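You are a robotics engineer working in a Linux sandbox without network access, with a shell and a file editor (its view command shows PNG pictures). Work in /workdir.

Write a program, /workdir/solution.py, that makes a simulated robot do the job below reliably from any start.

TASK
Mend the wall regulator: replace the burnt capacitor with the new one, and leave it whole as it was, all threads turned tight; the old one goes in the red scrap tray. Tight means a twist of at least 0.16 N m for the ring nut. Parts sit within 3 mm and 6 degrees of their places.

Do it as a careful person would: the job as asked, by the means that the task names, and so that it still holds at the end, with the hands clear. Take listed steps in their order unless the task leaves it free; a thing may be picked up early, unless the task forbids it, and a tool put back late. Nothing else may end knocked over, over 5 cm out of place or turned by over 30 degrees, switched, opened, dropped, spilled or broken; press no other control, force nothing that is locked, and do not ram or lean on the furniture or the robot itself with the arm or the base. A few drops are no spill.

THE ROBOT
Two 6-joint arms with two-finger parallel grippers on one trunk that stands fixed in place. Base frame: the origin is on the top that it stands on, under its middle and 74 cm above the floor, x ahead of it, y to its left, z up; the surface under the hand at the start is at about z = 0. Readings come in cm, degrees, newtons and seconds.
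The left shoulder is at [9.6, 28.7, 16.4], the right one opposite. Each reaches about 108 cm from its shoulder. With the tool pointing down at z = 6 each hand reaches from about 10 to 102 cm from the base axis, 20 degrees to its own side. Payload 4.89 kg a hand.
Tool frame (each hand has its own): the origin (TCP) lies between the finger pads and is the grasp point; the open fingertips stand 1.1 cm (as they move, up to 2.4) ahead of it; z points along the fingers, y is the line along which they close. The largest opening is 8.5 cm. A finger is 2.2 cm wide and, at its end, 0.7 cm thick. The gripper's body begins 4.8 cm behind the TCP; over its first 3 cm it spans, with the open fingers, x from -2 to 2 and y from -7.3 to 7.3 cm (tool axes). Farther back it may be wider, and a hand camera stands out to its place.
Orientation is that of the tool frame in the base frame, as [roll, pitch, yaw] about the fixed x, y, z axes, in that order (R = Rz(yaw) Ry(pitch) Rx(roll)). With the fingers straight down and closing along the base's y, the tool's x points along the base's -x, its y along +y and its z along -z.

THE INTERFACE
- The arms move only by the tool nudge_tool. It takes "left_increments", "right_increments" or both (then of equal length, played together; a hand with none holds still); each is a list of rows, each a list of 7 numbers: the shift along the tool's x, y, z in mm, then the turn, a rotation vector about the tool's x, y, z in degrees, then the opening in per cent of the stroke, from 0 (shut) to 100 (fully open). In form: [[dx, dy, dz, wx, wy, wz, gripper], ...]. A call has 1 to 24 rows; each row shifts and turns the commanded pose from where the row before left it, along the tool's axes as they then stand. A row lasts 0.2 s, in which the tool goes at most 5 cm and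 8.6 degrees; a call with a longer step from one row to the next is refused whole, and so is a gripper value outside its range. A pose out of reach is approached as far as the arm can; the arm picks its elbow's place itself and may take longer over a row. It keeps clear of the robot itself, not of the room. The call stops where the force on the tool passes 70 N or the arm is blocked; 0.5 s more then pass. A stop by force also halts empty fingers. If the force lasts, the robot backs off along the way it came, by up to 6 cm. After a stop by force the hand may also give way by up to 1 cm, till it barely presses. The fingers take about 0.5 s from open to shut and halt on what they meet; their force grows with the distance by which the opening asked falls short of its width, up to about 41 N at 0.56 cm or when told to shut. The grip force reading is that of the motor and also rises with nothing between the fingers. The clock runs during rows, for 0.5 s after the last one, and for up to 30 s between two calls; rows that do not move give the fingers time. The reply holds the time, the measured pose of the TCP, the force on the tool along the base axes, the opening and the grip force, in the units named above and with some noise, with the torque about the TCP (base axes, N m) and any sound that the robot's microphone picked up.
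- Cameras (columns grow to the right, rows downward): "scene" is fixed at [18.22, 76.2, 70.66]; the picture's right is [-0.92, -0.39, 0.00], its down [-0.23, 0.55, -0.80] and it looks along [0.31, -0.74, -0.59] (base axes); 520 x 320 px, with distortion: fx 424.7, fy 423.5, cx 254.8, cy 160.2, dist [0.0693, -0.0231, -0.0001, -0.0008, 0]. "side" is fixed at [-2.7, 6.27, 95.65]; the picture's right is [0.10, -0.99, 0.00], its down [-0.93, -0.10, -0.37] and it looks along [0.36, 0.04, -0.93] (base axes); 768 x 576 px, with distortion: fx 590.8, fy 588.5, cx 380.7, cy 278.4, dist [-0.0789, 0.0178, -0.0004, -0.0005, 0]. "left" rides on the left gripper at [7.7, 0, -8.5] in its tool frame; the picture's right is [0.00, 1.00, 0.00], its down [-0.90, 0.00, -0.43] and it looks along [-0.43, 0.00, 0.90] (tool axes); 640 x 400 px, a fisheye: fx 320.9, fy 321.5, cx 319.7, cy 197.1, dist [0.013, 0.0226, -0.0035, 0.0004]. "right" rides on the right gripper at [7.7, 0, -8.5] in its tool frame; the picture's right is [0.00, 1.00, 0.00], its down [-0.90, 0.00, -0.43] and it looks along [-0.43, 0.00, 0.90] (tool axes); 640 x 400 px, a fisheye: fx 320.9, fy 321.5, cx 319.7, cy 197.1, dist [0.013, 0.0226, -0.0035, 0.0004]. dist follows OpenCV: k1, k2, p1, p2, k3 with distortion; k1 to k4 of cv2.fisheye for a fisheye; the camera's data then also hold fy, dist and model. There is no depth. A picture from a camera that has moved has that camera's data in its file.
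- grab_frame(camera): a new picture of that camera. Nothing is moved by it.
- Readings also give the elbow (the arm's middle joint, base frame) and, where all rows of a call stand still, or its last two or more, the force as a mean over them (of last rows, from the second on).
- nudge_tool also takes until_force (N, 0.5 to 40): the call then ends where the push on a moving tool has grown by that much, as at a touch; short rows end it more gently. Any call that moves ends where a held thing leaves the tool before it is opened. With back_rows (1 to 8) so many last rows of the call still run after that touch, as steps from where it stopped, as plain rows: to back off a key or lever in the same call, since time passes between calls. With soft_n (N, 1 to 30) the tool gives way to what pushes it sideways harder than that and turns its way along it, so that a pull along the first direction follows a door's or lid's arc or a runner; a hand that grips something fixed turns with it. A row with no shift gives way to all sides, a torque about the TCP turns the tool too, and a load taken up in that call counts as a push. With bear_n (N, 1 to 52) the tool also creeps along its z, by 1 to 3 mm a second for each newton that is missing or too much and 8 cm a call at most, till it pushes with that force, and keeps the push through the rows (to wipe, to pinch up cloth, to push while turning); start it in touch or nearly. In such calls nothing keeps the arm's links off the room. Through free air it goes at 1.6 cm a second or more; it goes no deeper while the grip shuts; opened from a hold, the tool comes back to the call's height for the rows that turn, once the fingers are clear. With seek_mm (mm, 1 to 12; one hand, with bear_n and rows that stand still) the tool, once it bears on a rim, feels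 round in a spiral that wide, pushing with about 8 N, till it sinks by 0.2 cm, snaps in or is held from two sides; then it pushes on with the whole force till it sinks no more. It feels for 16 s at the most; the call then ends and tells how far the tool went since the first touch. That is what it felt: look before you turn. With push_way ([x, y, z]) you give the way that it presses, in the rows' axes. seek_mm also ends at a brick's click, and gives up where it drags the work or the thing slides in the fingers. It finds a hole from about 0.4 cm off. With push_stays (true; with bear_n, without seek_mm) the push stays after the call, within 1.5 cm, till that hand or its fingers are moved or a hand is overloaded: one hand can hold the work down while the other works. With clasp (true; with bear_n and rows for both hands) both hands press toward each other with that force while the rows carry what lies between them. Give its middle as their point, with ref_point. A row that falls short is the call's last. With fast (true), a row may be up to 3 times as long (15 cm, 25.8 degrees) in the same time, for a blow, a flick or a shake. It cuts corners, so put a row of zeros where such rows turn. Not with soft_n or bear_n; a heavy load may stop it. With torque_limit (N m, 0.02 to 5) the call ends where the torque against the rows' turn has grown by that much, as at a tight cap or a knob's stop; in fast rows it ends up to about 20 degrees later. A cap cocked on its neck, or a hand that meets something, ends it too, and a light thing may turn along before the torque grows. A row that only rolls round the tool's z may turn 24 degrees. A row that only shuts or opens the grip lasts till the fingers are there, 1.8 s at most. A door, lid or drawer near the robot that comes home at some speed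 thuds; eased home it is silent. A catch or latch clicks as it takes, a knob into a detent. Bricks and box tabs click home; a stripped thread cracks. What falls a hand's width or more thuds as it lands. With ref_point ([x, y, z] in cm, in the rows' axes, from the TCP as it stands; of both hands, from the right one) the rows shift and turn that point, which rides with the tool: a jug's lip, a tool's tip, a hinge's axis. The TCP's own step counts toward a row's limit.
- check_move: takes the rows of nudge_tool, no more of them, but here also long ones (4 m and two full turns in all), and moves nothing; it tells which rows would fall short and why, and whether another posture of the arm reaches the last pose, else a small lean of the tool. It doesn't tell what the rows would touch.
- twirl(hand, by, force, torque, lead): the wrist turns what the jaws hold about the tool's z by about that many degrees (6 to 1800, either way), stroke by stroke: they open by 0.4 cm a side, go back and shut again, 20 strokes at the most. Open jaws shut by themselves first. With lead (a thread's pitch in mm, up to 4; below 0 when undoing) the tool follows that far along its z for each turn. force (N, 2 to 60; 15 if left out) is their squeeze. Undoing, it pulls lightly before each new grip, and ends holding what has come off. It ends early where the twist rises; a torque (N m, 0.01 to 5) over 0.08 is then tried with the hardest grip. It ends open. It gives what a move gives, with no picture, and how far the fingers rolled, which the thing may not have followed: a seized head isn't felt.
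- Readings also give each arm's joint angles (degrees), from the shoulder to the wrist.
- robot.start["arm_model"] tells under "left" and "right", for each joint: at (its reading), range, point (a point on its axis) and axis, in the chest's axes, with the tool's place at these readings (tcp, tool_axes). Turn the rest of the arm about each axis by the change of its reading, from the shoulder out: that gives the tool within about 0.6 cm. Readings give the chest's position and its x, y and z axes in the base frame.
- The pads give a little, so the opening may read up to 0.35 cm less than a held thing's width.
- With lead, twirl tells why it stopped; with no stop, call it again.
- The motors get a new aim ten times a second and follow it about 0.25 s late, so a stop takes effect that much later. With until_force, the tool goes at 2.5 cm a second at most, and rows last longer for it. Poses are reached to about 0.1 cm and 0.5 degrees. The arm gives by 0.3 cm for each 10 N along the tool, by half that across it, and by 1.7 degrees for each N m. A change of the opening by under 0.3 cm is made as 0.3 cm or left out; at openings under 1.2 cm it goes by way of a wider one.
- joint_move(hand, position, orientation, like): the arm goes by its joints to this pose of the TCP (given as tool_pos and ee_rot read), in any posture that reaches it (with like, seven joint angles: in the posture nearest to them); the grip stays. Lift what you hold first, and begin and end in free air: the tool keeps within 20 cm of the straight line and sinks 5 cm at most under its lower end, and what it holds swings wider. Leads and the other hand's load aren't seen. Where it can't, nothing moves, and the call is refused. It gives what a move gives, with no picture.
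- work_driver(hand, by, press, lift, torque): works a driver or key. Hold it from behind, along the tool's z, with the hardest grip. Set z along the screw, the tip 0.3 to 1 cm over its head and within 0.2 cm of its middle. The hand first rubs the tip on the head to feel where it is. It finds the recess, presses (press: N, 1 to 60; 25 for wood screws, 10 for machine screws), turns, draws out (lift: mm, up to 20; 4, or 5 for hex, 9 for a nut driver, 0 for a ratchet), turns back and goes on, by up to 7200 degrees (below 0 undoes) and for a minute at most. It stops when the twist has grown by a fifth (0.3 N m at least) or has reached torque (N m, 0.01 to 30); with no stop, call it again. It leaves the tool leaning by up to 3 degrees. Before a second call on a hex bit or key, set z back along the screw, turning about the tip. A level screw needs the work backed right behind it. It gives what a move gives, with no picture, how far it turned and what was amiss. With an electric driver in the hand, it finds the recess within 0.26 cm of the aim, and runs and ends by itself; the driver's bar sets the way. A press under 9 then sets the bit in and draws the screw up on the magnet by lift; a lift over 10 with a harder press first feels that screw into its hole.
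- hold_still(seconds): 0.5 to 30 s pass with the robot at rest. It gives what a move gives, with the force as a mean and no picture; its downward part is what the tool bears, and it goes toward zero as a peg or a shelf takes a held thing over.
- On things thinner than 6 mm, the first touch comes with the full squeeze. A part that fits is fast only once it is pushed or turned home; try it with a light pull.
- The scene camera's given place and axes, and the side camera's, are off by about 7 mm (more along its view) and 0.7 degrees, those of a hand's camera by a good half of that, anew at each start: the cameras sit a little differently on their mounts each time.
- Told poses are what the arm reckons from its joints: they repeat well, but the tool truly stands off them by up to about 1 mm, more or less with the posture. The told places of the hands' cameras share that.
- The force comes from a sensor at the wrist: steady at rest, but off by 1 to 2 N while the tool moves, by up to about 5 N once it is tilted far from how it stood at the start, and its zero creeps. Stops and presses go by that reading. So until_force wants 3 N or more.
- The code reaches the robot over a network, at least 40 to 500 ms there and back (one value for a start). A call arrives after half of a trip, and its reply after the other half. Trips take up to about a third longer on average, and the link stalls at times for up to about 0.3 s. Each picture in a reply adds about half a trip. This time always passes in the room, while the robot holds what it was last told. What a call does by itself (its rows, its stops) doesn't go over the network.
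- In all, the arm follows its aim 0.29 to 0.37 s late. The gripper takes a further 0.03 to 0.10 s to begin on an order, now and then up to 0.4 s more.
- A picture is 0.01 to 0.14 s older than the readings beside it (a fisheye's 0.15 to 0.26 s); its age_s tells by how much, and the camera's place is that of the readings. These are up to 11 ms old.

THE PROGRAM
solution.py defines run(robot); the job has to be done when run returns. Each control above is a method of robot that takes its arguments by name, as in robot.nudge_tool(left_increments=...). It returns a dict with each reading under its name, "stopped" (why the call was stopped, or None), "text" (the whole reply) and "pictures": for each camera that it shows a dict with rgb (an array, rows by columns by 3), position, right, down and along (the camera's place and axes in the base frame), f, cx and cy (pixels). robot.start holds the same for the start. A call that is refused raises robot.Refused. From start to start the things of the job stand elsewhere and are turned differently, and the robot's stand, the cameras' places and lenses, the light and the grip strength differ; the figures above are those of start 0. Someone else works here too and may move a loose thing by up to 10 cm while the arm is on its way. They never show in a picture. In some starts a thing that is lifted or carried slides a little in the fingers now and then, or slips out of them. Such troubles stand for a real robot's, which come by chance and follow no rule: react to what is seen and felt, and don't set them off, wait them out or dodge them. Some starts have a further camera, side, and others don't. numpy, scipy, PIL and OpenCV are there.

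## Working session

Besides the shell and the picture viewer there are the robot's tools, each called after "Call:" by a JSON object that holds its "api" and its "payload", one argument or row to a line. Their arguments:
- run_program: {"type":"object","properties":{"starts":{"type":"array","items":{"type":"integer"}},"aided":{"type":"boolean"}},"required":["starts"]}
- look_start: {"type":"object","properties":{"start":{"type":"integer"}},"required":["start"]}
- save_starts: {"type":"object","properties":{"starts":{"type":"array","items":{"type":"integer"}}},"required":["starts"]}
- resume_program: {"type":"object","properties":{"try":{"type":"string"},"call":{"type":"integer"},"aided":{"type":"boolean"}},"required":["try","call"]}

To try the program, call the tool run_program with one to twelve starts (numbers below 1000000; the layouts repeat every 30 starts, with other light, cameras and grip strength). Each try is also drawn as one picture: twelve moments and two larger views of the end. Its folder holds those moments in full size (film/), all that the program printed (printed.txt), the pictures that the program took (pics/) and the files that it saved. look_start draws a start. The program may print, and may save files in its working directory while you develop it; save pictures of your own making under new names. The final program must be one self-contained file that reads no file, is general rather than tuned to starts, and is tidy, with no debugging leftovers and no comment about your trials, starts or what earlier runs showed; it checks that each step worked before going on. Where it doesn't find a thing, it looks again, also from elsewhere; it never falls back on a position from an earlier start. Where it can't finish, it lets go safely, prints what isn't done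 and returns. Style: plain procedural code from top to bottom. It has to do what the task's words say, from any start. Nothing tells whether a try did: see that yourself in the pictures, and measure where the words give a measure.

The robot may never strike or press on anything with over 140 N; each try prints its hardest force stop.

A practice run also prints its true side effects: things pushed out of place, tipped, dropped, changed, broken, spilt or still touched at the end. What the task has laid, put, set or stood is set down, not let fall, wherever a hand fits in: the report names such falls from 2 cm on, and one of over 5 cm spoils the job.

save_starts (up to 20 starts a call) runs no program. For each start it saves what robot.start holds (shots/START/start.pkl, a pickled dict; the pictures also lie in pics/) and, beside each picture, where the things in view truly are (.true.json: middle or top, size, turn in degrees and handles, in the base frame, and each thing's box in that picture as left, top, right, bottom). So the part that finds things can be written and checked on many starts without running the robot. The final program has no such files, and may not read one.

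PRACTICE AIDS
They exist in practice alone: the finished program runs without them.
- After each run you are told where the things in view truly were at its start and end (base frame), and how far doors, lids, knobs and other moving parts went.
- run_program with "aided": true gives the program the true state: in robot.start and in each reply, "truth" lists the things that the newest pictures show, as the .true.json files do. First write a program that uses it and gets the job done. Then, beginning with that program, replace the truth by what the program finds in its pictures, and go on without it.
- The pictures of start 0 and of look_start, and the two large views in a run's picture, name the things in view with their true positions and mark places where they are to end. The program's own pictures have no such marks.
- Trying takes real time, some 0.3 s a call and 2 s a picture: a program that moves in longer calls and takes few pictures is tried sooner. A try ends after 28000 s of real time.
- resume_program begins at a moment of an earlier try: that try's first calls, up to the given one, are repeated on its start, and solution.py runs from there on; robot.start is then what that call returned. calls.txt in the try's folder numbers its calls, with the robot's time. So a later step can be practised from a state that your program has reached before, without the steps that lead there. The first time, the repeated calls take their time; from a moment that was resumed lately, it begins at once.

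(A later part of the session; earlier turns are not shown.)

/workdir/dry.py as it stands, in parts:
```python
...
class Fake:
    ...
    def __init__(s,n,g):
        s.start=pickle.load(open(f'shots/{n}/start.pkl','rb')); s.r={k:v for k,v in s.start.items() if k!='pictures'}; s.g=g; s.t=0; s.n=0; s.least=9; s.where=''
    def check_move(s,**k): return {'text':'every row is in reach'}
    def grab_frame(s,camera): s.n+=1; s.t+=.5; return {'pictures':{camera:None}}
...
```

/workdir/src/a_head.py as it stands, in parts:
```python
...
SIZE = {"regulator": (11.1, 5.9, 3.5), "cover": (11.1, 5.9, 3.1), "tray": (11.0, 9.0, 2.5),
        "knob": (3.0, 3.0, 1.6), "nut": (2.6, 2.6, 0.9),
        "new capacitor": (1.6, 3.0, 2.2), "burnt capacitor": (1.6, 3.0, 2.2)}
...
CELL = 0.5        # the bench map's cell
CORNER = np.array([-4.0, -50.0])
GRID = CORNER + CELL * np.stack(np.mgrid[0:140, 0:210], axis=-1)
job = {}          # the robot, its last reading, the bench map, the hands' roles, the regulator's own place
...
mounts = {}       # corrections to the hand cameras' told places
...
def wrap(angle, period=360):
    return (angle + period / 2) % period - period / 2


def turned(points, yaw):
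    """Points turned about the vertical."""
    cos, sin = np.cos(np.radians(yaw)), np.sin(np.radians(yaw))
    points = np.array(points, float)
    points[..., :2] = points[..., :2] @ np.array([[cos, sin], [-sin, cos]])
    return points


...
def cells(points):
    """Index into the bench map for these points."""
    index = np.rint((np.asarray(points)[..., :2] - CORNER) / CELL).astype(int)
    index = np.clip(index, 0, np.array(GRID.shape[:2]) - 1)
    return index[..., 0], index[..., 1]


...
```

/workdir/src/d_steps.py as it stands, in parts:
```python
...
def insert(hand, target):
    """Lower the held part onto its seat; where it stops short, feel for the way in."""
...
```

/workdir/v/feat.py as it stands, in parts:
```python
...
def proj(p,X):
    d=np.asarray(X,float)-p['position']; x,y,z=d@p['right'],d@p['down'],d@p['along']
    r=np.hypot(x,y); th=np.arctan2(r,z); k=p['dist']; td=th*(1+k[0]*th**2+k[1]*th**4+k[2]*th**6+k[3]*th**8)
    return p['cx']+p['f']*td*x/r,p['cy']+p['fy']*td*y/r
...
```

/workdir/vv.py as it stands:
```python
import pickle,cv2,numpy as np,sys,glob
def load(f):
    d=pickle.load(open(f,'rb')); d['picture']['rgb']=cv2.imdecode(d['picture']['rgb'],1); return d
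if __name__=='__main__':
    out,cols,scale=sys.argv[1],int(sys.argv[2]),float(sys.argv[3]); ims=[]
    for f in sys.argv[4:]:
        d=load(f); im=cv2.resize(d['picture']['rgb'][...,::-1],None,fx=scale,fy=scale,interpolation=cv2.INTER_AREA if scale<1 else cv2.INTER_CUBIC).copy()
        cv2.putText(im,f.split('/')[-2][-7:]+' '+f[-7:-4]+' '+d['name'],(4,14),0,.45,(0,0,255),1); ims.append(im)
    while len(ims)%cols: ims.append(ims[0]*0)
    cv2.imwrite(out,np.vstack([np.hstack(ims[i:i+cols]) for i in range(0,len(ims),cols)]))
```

```bash
cd /workdir && cat > src/b_vision.py <<'EOF'

# ---------------------------------------------------------------- seeing

def ramp(values, low, high):
    return np.clip((values - low) / (high - low), 0, 1)


def read_colours(rgb):
    """For each kind of colour: how much of it a pixel has, and a picture that is high inside its edges."""
    rgb = cv2.GaussianBlur(rgb.astype(np.float32), (0, 0), 0.8) + 4
    pixels = rgb[::4, ::4].reshape(-1, 3)
    pixels = pixels[pixels[:, 2] >= np.percentile(pixels[:, 2], 30)]
    blueness = pixels[:, 2] / pixels[:, 0]
    shades = rgb / np.median(pixels[blueness >= np.percentile(blueness, 40)], axis=0)
    red, green, blue = cv2.split(shades)
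    bench = ramp(shades.max(2) / shades.min(2), 1.42, 1.25) * ramp(blue, 0.4, 0.55)
    yellow = ramp(np.minimum(red, green) / blue, 1.45, 1.75) * ramp(red, 0.6, 0.9)
    scarlet = ramp(red / green, 1.9, 2.5)
    pale = ramp(red / blue, 1.15, 1.35) * ramp(red, 0.85, 1.15) * (1 - yellow) * (1 - scarlet)
    return {"bench": (bench, bench),
            "pale": (pale, red),
            "dark": (ramp(blue, 0.72, 0.55) * ramp(red, 1.15, 0.95) * (1 - scarlet), -blue),
            "board": ((1 - bench) * (1 - pale) * (1 - scarlet), -blue),
            "yellow": (yellow, np.minimum(red, green) - blue),
            "red": (scarlet, red - green)}


def take_view(hand):
    picture = job["robot"].grab_frame(camera=hand)["pictures"][hand]
    return {"hand": hand, "picture": picture, **read_colours(picture["rgb"])}


def camera_of(view):
    """The place and the axes of the camera that took a view, with the correction of its mount."""
    picture, mount = view["picture"], mounts.get(view["hand"], np.zeros(6))
    axes = np.column_stack([picture["right"], picture["down"], picture["along"]])
    return picture["position"] + axes @ mount[:3], axes @ Rotation.from_rotvec(mount[3:], degrees=True).as_matrix()


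def pixels_of(view, points):
    picture = view["picture"]
    position, axes = camera_of(view)
    local = (points - position) @ axes
    radius = np.hypot(local[..., :1], local[..., 1:2]) + 1e-9
    angle = np.arctan2(radius, local[..., 2:])
    bent = angle * np.polyval([*picture["dist"][::-1], 1], angle ** 2)
    return local[..., :2] * bent / radius * [picture["f"], picture["fy"]] + [picture["cx"], picture["cy"]]


def sample(image, pixels, outside=np.nan):
    return ndimage.map_coordinates(image, [pixels[..., 1], pixels[..., 0]], order=1, cval=outside)


def on_level(points, height):
    return np.concatenate([points, np.full((*points.shape[:-1], 1), height)], axis=-1)


def rim_of(size):
    """Points round a footprint, and the outward direction at each. A square size stands for a disc."""
    if size[0] == size[1]:
        outward = np.array([turned([1, 0, 0], angle) for angle in range(0, 360, 8)])
        return outward * size[0] / 2, outward
    points, outward = [], []
    for yaw in range(0, 360, 90):
        depth, length = size[:2] if yaw % 180 == 0 else size[1::-1]
        shares = np.linspace(-0.42, 0.42, int(6 + 2 * length))
        points += [turned([depth / 2, share * length, 0], yaw) for share in shares]
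        outward += [turned([1, 0, 0], yaw)] * len(shares)
    return np.array(points), np.array(outward)


def outline_pixels(view, rim, place, scale=1.0):
    return pixels_of(view, place[:3] + turned(rim * [scale, scale, 1], place[3]))


def trace_edges(view, colour, size, place, scale, reach):
    """Look for a thing's outline within reach of where it should be.

    Returns the outline's points on the thing, the pixels where their edges are, and the edges' normals."""
    rim, outward = rim_of(size)
    towards_camera = turned(camera_of(view)[0] - place[:3], -place[3])
    side_shows = np.sum(outward * (towards_camera - rim), axis=1) > 0
    rim[:, 2] = size[2] if colour == "pale" else np.where(side_shows, 0, size[2])
    pixels = outline_pixels(view, rim, place, scale)
    tangents = outline_pixels(view, rim + 0.01 * turned(outward, 90), place, scale) - pixels
    per_cm = 100 * np.median(np.linalg.norm(tangents, axis=1))
    normals = tangents[:, ::-1] * [-1, 1] / np.linalg.norm(tangents, axis=1, keepdims=True)
    steps = np.linspace(-1, 1, 41) * max(2.5, reach * per_cm)
    probes = pixels[:, None] + steps[:, None] * normals[:, None]
    fall = np.nan_to_num(sample(view[colour][1], probes - normals[:, None])
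                         - sample(view[colour][1], probes + normals[:, None]))
    best = np.argmax(fall * np.exp(-(steps / steps[-1]) ** 2), axis=1)
    peak = np.maximum(fall - 0.7 * fall[np.arange(len(best)), best, None], 0) * (np.abs(steps - steps[best, None]) < 2.5)
    sharp = fall[np.arange(len(best)), best] > 0.08
    offsets = peak[sharp] @ steps / peak[sharp].sum(axis=1)
    return rim[sharp], pixels[sharp] + offsets[:, None] * normals[sharp], normals[sharp]


def edge_errors(view, edges, place, scale=1.0):
    rim, found, normals = edges
    return np.sum((outline_pixels(view, rim, place, scale) - found) * normals, axis=1)


def fit_outline(view, colour, size, place):
    """Fit a thing's outline to a view. Returns its place, its scale and the share of the outline that was seen."""
    def placed(values):
        return np.array([values[0], values[1], place[2], values[2]])

    def errors(values):
        return [*edge_errors(view, edges, placed(values), values[3]), 30 * (values[3] - 1), 0.01 * (values[2] - place[3])]

    values = np.array([place[0], place[1], place[3], 1.0])
    for reach in (0.35 + size[0] / 20, 0.3, 0.12):
        edges = trace_edges(view, colour, size, placed(values), values[3], reach)
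        if len(edges[0]) < 12:
            return place, 1.0, 0.0
        values = optimize.least_squares(errors, values, loss="cauchy", f_scale=1 + 4 * reach, x_scale=[1, 1, 20, 0.3]).x
    support = np.sum(np.abs(errors(values)[:-2]) < 1.3) / len(rim_of(size)[0])
    return placed(values), values[3], support


def likely_places(view, colour, size, level, allowed):
    """Rough places where a patch of this colour and size stands out from what lies round it."""
    fine = CORNER + CELL / 2 * np.stack(np.mgrid[0:2 * GRID.shape[0], 0:2 * GRID.shape[1]], axis=-1)
    height = level + size[2] * (1 if colour == "pale" else 0.6)
    plan = sample(view[colour][0], pixels_of(view, on_level(fine, height)), 0.0)
    half = int((max(size[:2]) * 0.6 + 1.5) * 2 / CELL)
    offsets = np.stack(np.mgrid[-half:half + 1, -half:half + 1], axis=-1) * CELL / 2
    yaws = [0] if size[0] == size[1] else range(0, 180, 10)
    scores = []
    for yaw in yaws:
        beyond = np.max(np.abs(turned(offsets, -yaw)) - np.array(size[:2]) / 2, axis=-1)
        if size[0] == size[1]:
            beyond = np.linalg.norm(offsets, axis=-1) - size[0] / 2
        inner, outer = beyond < -0.05, (beyond > 0.2) & (beyond < 1.0)
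        scores.append(cv2.filter2D(plan, -1, inner / inner.sum() - outer / outer.sum(), borderType=cv2.BORDER_CONSTANT))
    score = np.max(scores, axis=0) * allowed[cells(fine)]
    peaks = np.argwhere((score > 0.2) & (score == ndimage.maximum_filter(score, 7)))
    return [(score[i, j], np.array([*fine[i, j], level, yaws[np.argmax([layer[i, j] for layer in scores])]]))
            for i, j in sorted(peaks, key=lambda peak: -score[tuple(peak)])[:4]]
EOF
cat > tv.py <<'EOF'
import sys,time
from vv import *
exec(open('src/a_head.py').read()+open('src/b_vision.py').read())
NAMES={"regulator":"regulator base","cover":"regulator cover","tray":"red scrap tray","knob":"speed knob","nut":"ring nut","new capacitor":"new capacitor","burnt capacitor":"burnt capacitor"}
def tplace(t):
    if 'top' in t: return np.array([*t['top'][:2],0,t['yaw']],float)
    return np.array([*t['centre'][:2],t['foot_top_z'][0],t['yaw']],float)
def mk(f):
    d=load(f); return d,{"hand":d['hand'],"picture":d['picture'],**read_colours(d['picture']['rgb'])}
if __name__=='__main__':
  COL={"regulator":"pale","cover":"pale","nut":"pale","knob":"dark","new capacitor":"yellow","burnt capacitor":"yellow","tray":"red"}
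  for run in sys.argv[1:]:
    print(run)
    for f in sorted(glob.glob(run+'/view*.pkl')):
        d,v=mk(f)
        for name in (('regulator','tray','new capacitor') if d['name']=='survey' else ['regulator'] if d['name']=='calib' else [d['name']]):
            if NAMES[name] not in d['truth']: continue
            tp=tplace(d['truth'][NAMES[name]]); col,size=COL[name],SIZE[name]
            if name=='regulator' and 'cover' not in d['fitted']: col,size='board',(11.1,5.9,.4)
            t0=time.time(); out=''
            for sc,p in likely_places(v,col,size,tp[2],np.ones(GRID.shape[:2])):
                q,s,sup=fit_outline(v,col,size,p); e=q-tp
                out+=f" | {sc:.2f} s{s:.3f} {sup:.2f} "+(f"({e[0]:.2f},{e[1]:.2f},{wrap(e[3],180):.1f})" if np.hypot(*e[:2])<1.5 else 'X')
            print(f[-7:-4],d['hand'][0],name[:9].ljust(9),col[:4],f'{time.time()-t0:.2f}s',out)
EOF
python3 tv.py runs/020_start0 runs/022_start1
```

```text
runs/020_start0
001 l regulator pale 0.19s  | 0.82 s1.023 1.00 (0.09,0.42,0.1) | 0.63 s0.939 0.36 X | 0.58 s1.034 0.50 X | 0.55 s0.840 0.27 X
001 l tray      red 0.14s  | 0.81 s1.000 1.00 (0.24,0.14,0.0) | 0.79 s1.000 1.00 (0.24,0.14,0.0)
001 l new capac yell 0.11s  | 0.97 s0.927 1.00 (0.22,0.15,-1.5)
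002 r regulator pale 0.16s  | 0.69 s0.975 0.36 X | 0.69 s0.942 0.41 X | 0.59 s0.924 0.42 X | 0.58 s1.016 1.00 (0.39,-0.06,-0.2)
002 r tray      red 0.12s  | 0.98 s1.017 1.00 (0.33,-0.36,0.1)
002 r new capac yell 0.11s  | 0.97 s0.987 1.00 (0.52,-0.13,-0.2)
003 r regulator pale 0.17s  | 0.71 s1.039 1.00 (0.25,0.08,-0.4) | 0.68 s1.042 0.31 X | 0.65 s0.872 0.38 X | 0.52 s0.691 0.54 X
004 r regulator pale 0.17s  | 0.67 s1.038 1.00 (-0.22,-0.37,-0.3) | 0.66 s0.714 0.48 X | 0.56 s1.047 0.19 X | 0.55 s1.038 0.59 X
005 r regulator pale 0.16s  | 0.77 s1.029 1.00 (0.10,-0.21,-0.5) | 0.67 s0.959 0.36 X | 0.61 s0.913 0.51 X | 0.57 s1.109 0.38 X
006 r regulator pale 0.17s  | 0.74 s1.036 1.00 (0.13,0.31,-0.3) | 0.64 s1.016 0.17 X | 0.59 s1.000 0.40 X | 0.58 s0.942 0.30 X
007 r regulator pale 0.14s  | 0.67 s1.038 0.97 (-0.28,0.44,-0.3) | 0.55 s1.065 0.23 X
008 r regulator pale 0.17s  | 0.87 s1.037 0.98 (0.30,0.08,-0.4) | 0.56 s1.006 0.17 X | 0.51 s0.818 0.34 X | 0.50 s0.905 0.22 X
009 r regulator pale 0.17s  | 0.89 s1.039 1.00 (0.32,0.08,-0.3) | 0.67 s1.061 0.33 X | 0.65 s0.934 0.39 X | 0.53 s0.693 0.56 X
010 r tray      red 0.17s  | 0.68 s0.848 0.73 X | 0.68 s0.848 0.73 X | 0.68 s0.848 0.73 X | 0.68 s0.846 0.73 X
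011 r regulator boar 0.17s  | 0.66 s0.937 0.21 X | 0.66 s1.031 1.00 (0.25,0.03,-0.2) | 0.61 s0.963 0.32 X | 0.58 s1.000 0.24 X
012 r burnt cap yell 0.15s  | 0.77 s0.991 1.00 X | 0.68 s1.000 0.62 X | 0.50 s1.049 0.95 (0.15,0.34,-0.2) | 0.49 s0.573 0.79 (-0.95,0.33,-89.4)
013 r regulator boar 0.17s  | 0.66 s0.959 0.21 X | 0.61 s1.032 1.00 (0.24,0.05,-0.1) | 0.61 s0.949 0.32 X | 0.58 s1.000 0.24 X
014 r new capac yell 0.11s  | 0.94 s1.027 1.00 (0.25,0.17,-0.4)
015 r regulator boar 0.15s  | 0.67 s1.000 0.00 X | 0.58 s1.032 1.00 (0.31,0.01,-0.6) | 0.58 s1.000 0.24 X | 0.56 s1.014 0.39 X
016 r new capac yell 0.13s  | 0.95 s1.024 1.00 (0.30,0.07,0.5) | 0.43 s1.000 0.21 X
017 r regulator boar 0.17s  | 0.65 s0.954 0.22 X | 0.65 s1.032 1.00 (0.31,0.05,0.2) | 0.58 s1.000 0.24 X | 0.55 s1.019 0.42 X
018 r cover     pale 0.17s  | 0.86 s1.037 1.00 (0.33,0.06,-0.2) | 0.73 s1.000 0.19 X | 0.65 s1.147 0.68 X | 0.45 s0.983 0.10 X
019 r regulator pale 0.17s  | 0.86 s1.038 1.00 (0.28,0.06,-0.1) | 0.66 s0.954 0.34 X | 0.64 s1.074 0.31 X | 0.53 s0.700 0.53 X
020 r regulator pale 0.17s  | 0.86 s1.036 0.96 (0.28,0.06,-0.2) | 0.56 s0.992 0.18 X | 0.52 s0.700 0.51 X | 0.51 s0.803 0.23 X
021 r nut       pale 0.09s  | 0.76 s1.000 0.96 (0.25,0.07,-85.5) | 0.57 s1.003 0.51 X | 0.53 s1.000 0.62 X | 0.53 s0.999 0.58 X
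022 r regulator pale 0.17s  | 0.86 s1.039 1.00 (0.27,0.07,-0.3) | 0.67 s0.958 0.37 X | 0.64 s1.082 0.36 X | 0.63 s1.089 0.21 X
023 r knob      dark 0.09s  | 0.91 s1.008 0.96 (0.31,0.01,-45.6) | 0.56 s1.223 0.31 X | 0.51 s1.147 0.29 X | 0.51 s1.000 0.00 X
024 r regulator pale 0.17s  | 0.69 s1.039 1.00 (0.29,0.05,-0.2) | 0.65 s0.945 0.37 X | 0.65 s1.025 0.18 X | 0.53 s0.698 0.53 X
runs/022_start1
001 l regulator pale 0.16s  | 0.63 s0.983 0.39 X | 0.59 s1.021 0.71 (-0.09,0.74,0.5) | 0.55 s1.015 0.49 X | 0.55 s1.015 0.47 X
001 l tray      red 0.12s  | 0.93 s1.020 1.00 (0.02,-0.21,-0.1)
001 l new capac yell 0.11s  | 0.86 s0.983 1.00 (0.10,-0.52,-0.0)
002 r regulator pale 0.17s  | 0.71 s1.024 0.98 (-0.37,-0.09,0.6) | 0.62 s0.758 0.62 X | 0.62 s0.756 0.62 X | 0.61 s0.980 0.40 X
002 r tray      red 0.13s  | 0.76 s0.999 0.81 (0.14,0.46,-0.1)
002 r new capac yell 0.11s  | 0.98 s0.958 1.00 (0.10,0.04,0.5)
003 r regulator pale 0.18s  | 0.73 s1.047 1.00 (-0.07,0.09,0.3) | 0.49 s1.047 0.57 X | 0.49 s1.011 0.39 X | 0.49 s1.013 0.39 X
004 r regulator pale 0.18s  | 0.73 s1.028 0.27 X | 0.66 s1.050 1.00 (0.13,-0.05,0.2) | 0.62 s1.024 0.67 X | 0.51 s1.048 0.42 X
005 r regulator pale 0.17s  | 0.68 s0.905 0.43 X | 0.63 s1.050 1.00 (-0.09,-0.19,0.1) | 0.62 s1.080 0.39 X | 0.61 s1.146 0.33 X
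006 r regulator pale 0.18s  | 0.73 s1.036 1.00 (-0.06,-0.23,0.5) | 0.54 s1.042 0.48 X | 0.53 s1.000 0.00 X | 0.51 s1.046 0.21 X
007 r regulator pale 0.18s  | 0.69 s1.043 1.00 (0.15,-0.04,0.2) | 0.53 s1.045 0.48 X | 0.48 s1.073 0.39 X | 0.48 s1.135 0.37 X
008 r regulator pale 0.18s  | 0.63 s1.049 0.99 (-0.05,0.11,0.3) | 0.55 s1.103 0.44 X | 0.49 s0.842 0.34 X | 0.49 s0.839 0.33 X
009 r regulator pale 0.18s  | 0.83 s1.048 0.98 (0.09,-0.03,0.4) | 0.72 s1.000 0.18 X | 0.63 s1.027 0.62 X | 0.53 s0.892 0.21 X
010 r regulator pale 0.19s  | 0.84 s1.049 1.00 (0.08,-0.13,0.5) | 0.73 s0.981 0.30 X | 0.62 s1.027 0.66 X | 0.51 s0.852 0.21 X
011 r tray      red 0.15s  | 0.69 s0.856 0.73 X | 0.69 s0.856 0.73 X | 0.63 s1.046 1.00 (0.11,-0.10,-0.1)
012 r regulator boar 0.16s  | 0.63 s1.000 0.00 X | 0.63 s1.041 1.00 (0.09,-0.10,0.6) | 0.59 s0.858 0.31 X | 0.57 s0.986 0.38 X
013 r burnt cap yell 0.15s  | 0.65 s1.060 0.64 X | 0.65 s0.573 0.79 (0.80,0.19,-89.7) | 0.63 s0.988 0.45 X | 0.48 s1.004 0.43 X
014 r regulator boar 0.16s  | 0.63 s1.000 0.00 X | 0.59 s1.008 0.31 X | 0.59 s0.977 0.38 X | 0.59 s0.858 0.29 X
015 r new capac yell 0.14s  | 0.95 s1.042 0.62 (0.07,0.44,0.4) | 0.72 s1.000 0.00 X | 0.59 s0.995 0.52 X | 0.32 s1.160 0.33 X
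016 r regulator boar 0.17s  | 0.66 s1.041 1.00 (0.05,-0.09,0.3) | 0.63 s1.000 0.00 X | 0.58 s0.856 0.28 X | 0.57 s1.011 0.39 X
017 r cover     pale 0.18s  | 0.84 s1.048 1.00 (0.07,-0.12,0.4) | 0.61 s0.955 0.51 X | 0.45 s0.798 0.50 X | 0.31 s0.715 0.14 X
018 r regulator pale 0.19s  | 0.85 s1.047 1.00 (0.15,-0.03,0.4) | 0.73 s0.965 0.24 X | 0.63 s1.021 0.68 X | 0.49 s0.848 0.23 X
019 r regulator pale 0.17s  | 0.82 s1.048 0.99 (0.04,-0.08,0.3) | 0.73 s1.000 0.00 X | 0.63 s1.021 0.66 X | 0.50 s0.903 0.18 X
020 r nut       pale 0.09s  | 0.76 s1.000 0.98 (0.13,-0.14,68.7) | 0.56 s1.014 0.40 X | 0.47 s1.000 0.71 X | 0.47 s1.000 0.60 X
021 r regulator pale 0.18s  | 0.81 s1.049 1.00 (0.05,-0.05,0.2) | 0.73 s1.000 0.19 X | 0.63 s1.023 0.64 X | 0.52 s0.879 0.21 X
022 r regulator pale 0.16s  | 0.82 s1.045 0.98 (0.05,-0.13,0.1) | 0.72 s1.000 0.00 X | 0.63 s1.022 0.62 X | 0.53 s0.877 0.23 X
023 r regulator pale 0.17s  | 0.82 s1.049 1.00 (0.05,-0.11,0.1) | 0.72 s1.004 0.22 X | 0.62 s1.020 0.63 X | 0.54 s0.954 0.18 X
024 r regulator pale 0.18s  | 0.81 s1.049 0.97 (0.04,-0.04,0.1) | 0.73 s1.000 0.19 X | 0.62 s1.025 0.62 X | 0.52 s0.902 0.21 X
025 r regulator pale 0.26s  | 0.82 s1.049 1.00 (0.15,-0.13,1.1) | 0.73 s1.000 0.19 X | 0.62 s1.020 0.63 X | 0.52 s0.883 0.20 X
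026 r knob      dark 0.04s  | 0.77 s1.027 0.98 (0.09,-0.09,60.0) | 0.54 s1.000 0.00 X | 0.54 s1.000 0.00 X | 0.54 s1.000 0.00 X
027 r regulator pale 0.17s  | 0.71 s0.982 0.22 X | 0.66 s1.049 1.00 (0.10,-0.08,1.0) | 0.63 s1.025 0.61 X | 0.54 s0.942 0.13 X
028 r regulator pale 0.16s  | 0.72 s1.000 0.00 X | 0.66 s1.049 1.00 (0.15,-0.12,0.9) | 0.63 s1.021 0.61 X | 0.54 s0.976 0.14 X
```

```bash
cd /workdir && cat > v/dbg.py <<'EOF'
import sys; sys.path.insert(0,'.')
from tv import *
rows=[]
for f,cols in (('runs/020_start0/view010.pkl',('red','bench')),('runs/022_start1/view013.pkl',('yellow','bench')),('runs/022_start1/view015.pkl',('yellow','pale')),('runs/022_start1/view012.pkl',('board','dark'))):
    d,v=mk(f)
    rows.append(np.hstack([d['picture']['rgb'][...,::-1]]+[cv2.cvtColor((v[c][0]*255).astype('u1'),cv2.COLOR_GRAY2BGR) for c in cols]))
    if cols[0]=='red': print(likely_places(v,'red',SIZE['tray'],0,np.ones(GRID.shape[:2])),d['truth']['red scrap tray'])
cv2.imwrite('v/a.png',cv2.resize(np.vstack(rows),None,fx=.8,fy=.8,interpolation=cv2.INTER_AREA))
EOF
python3 v/dbg.py
```

```text
[(np.float64(0.6849279403686523), array([ 26.25, -10.25,   0.  ,   0.  ])), (np.float64(0.6849279403686523), array([ 26.5 , -10.25,   0.  ,   0.  ])), (np.float64(0.6849279403686523), array([ 26.75, -10.25,   0.  ,   0.  ])), (np.float64(0.6841245889663696), array([ 26.25, -13.25,   0.  ,   0.  ]))] {'name': 'red scrap tray', 'top': [26.0, -12.0, 0.4], 'size': [10.0, 8.0], 'yaw': -90.0}
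```

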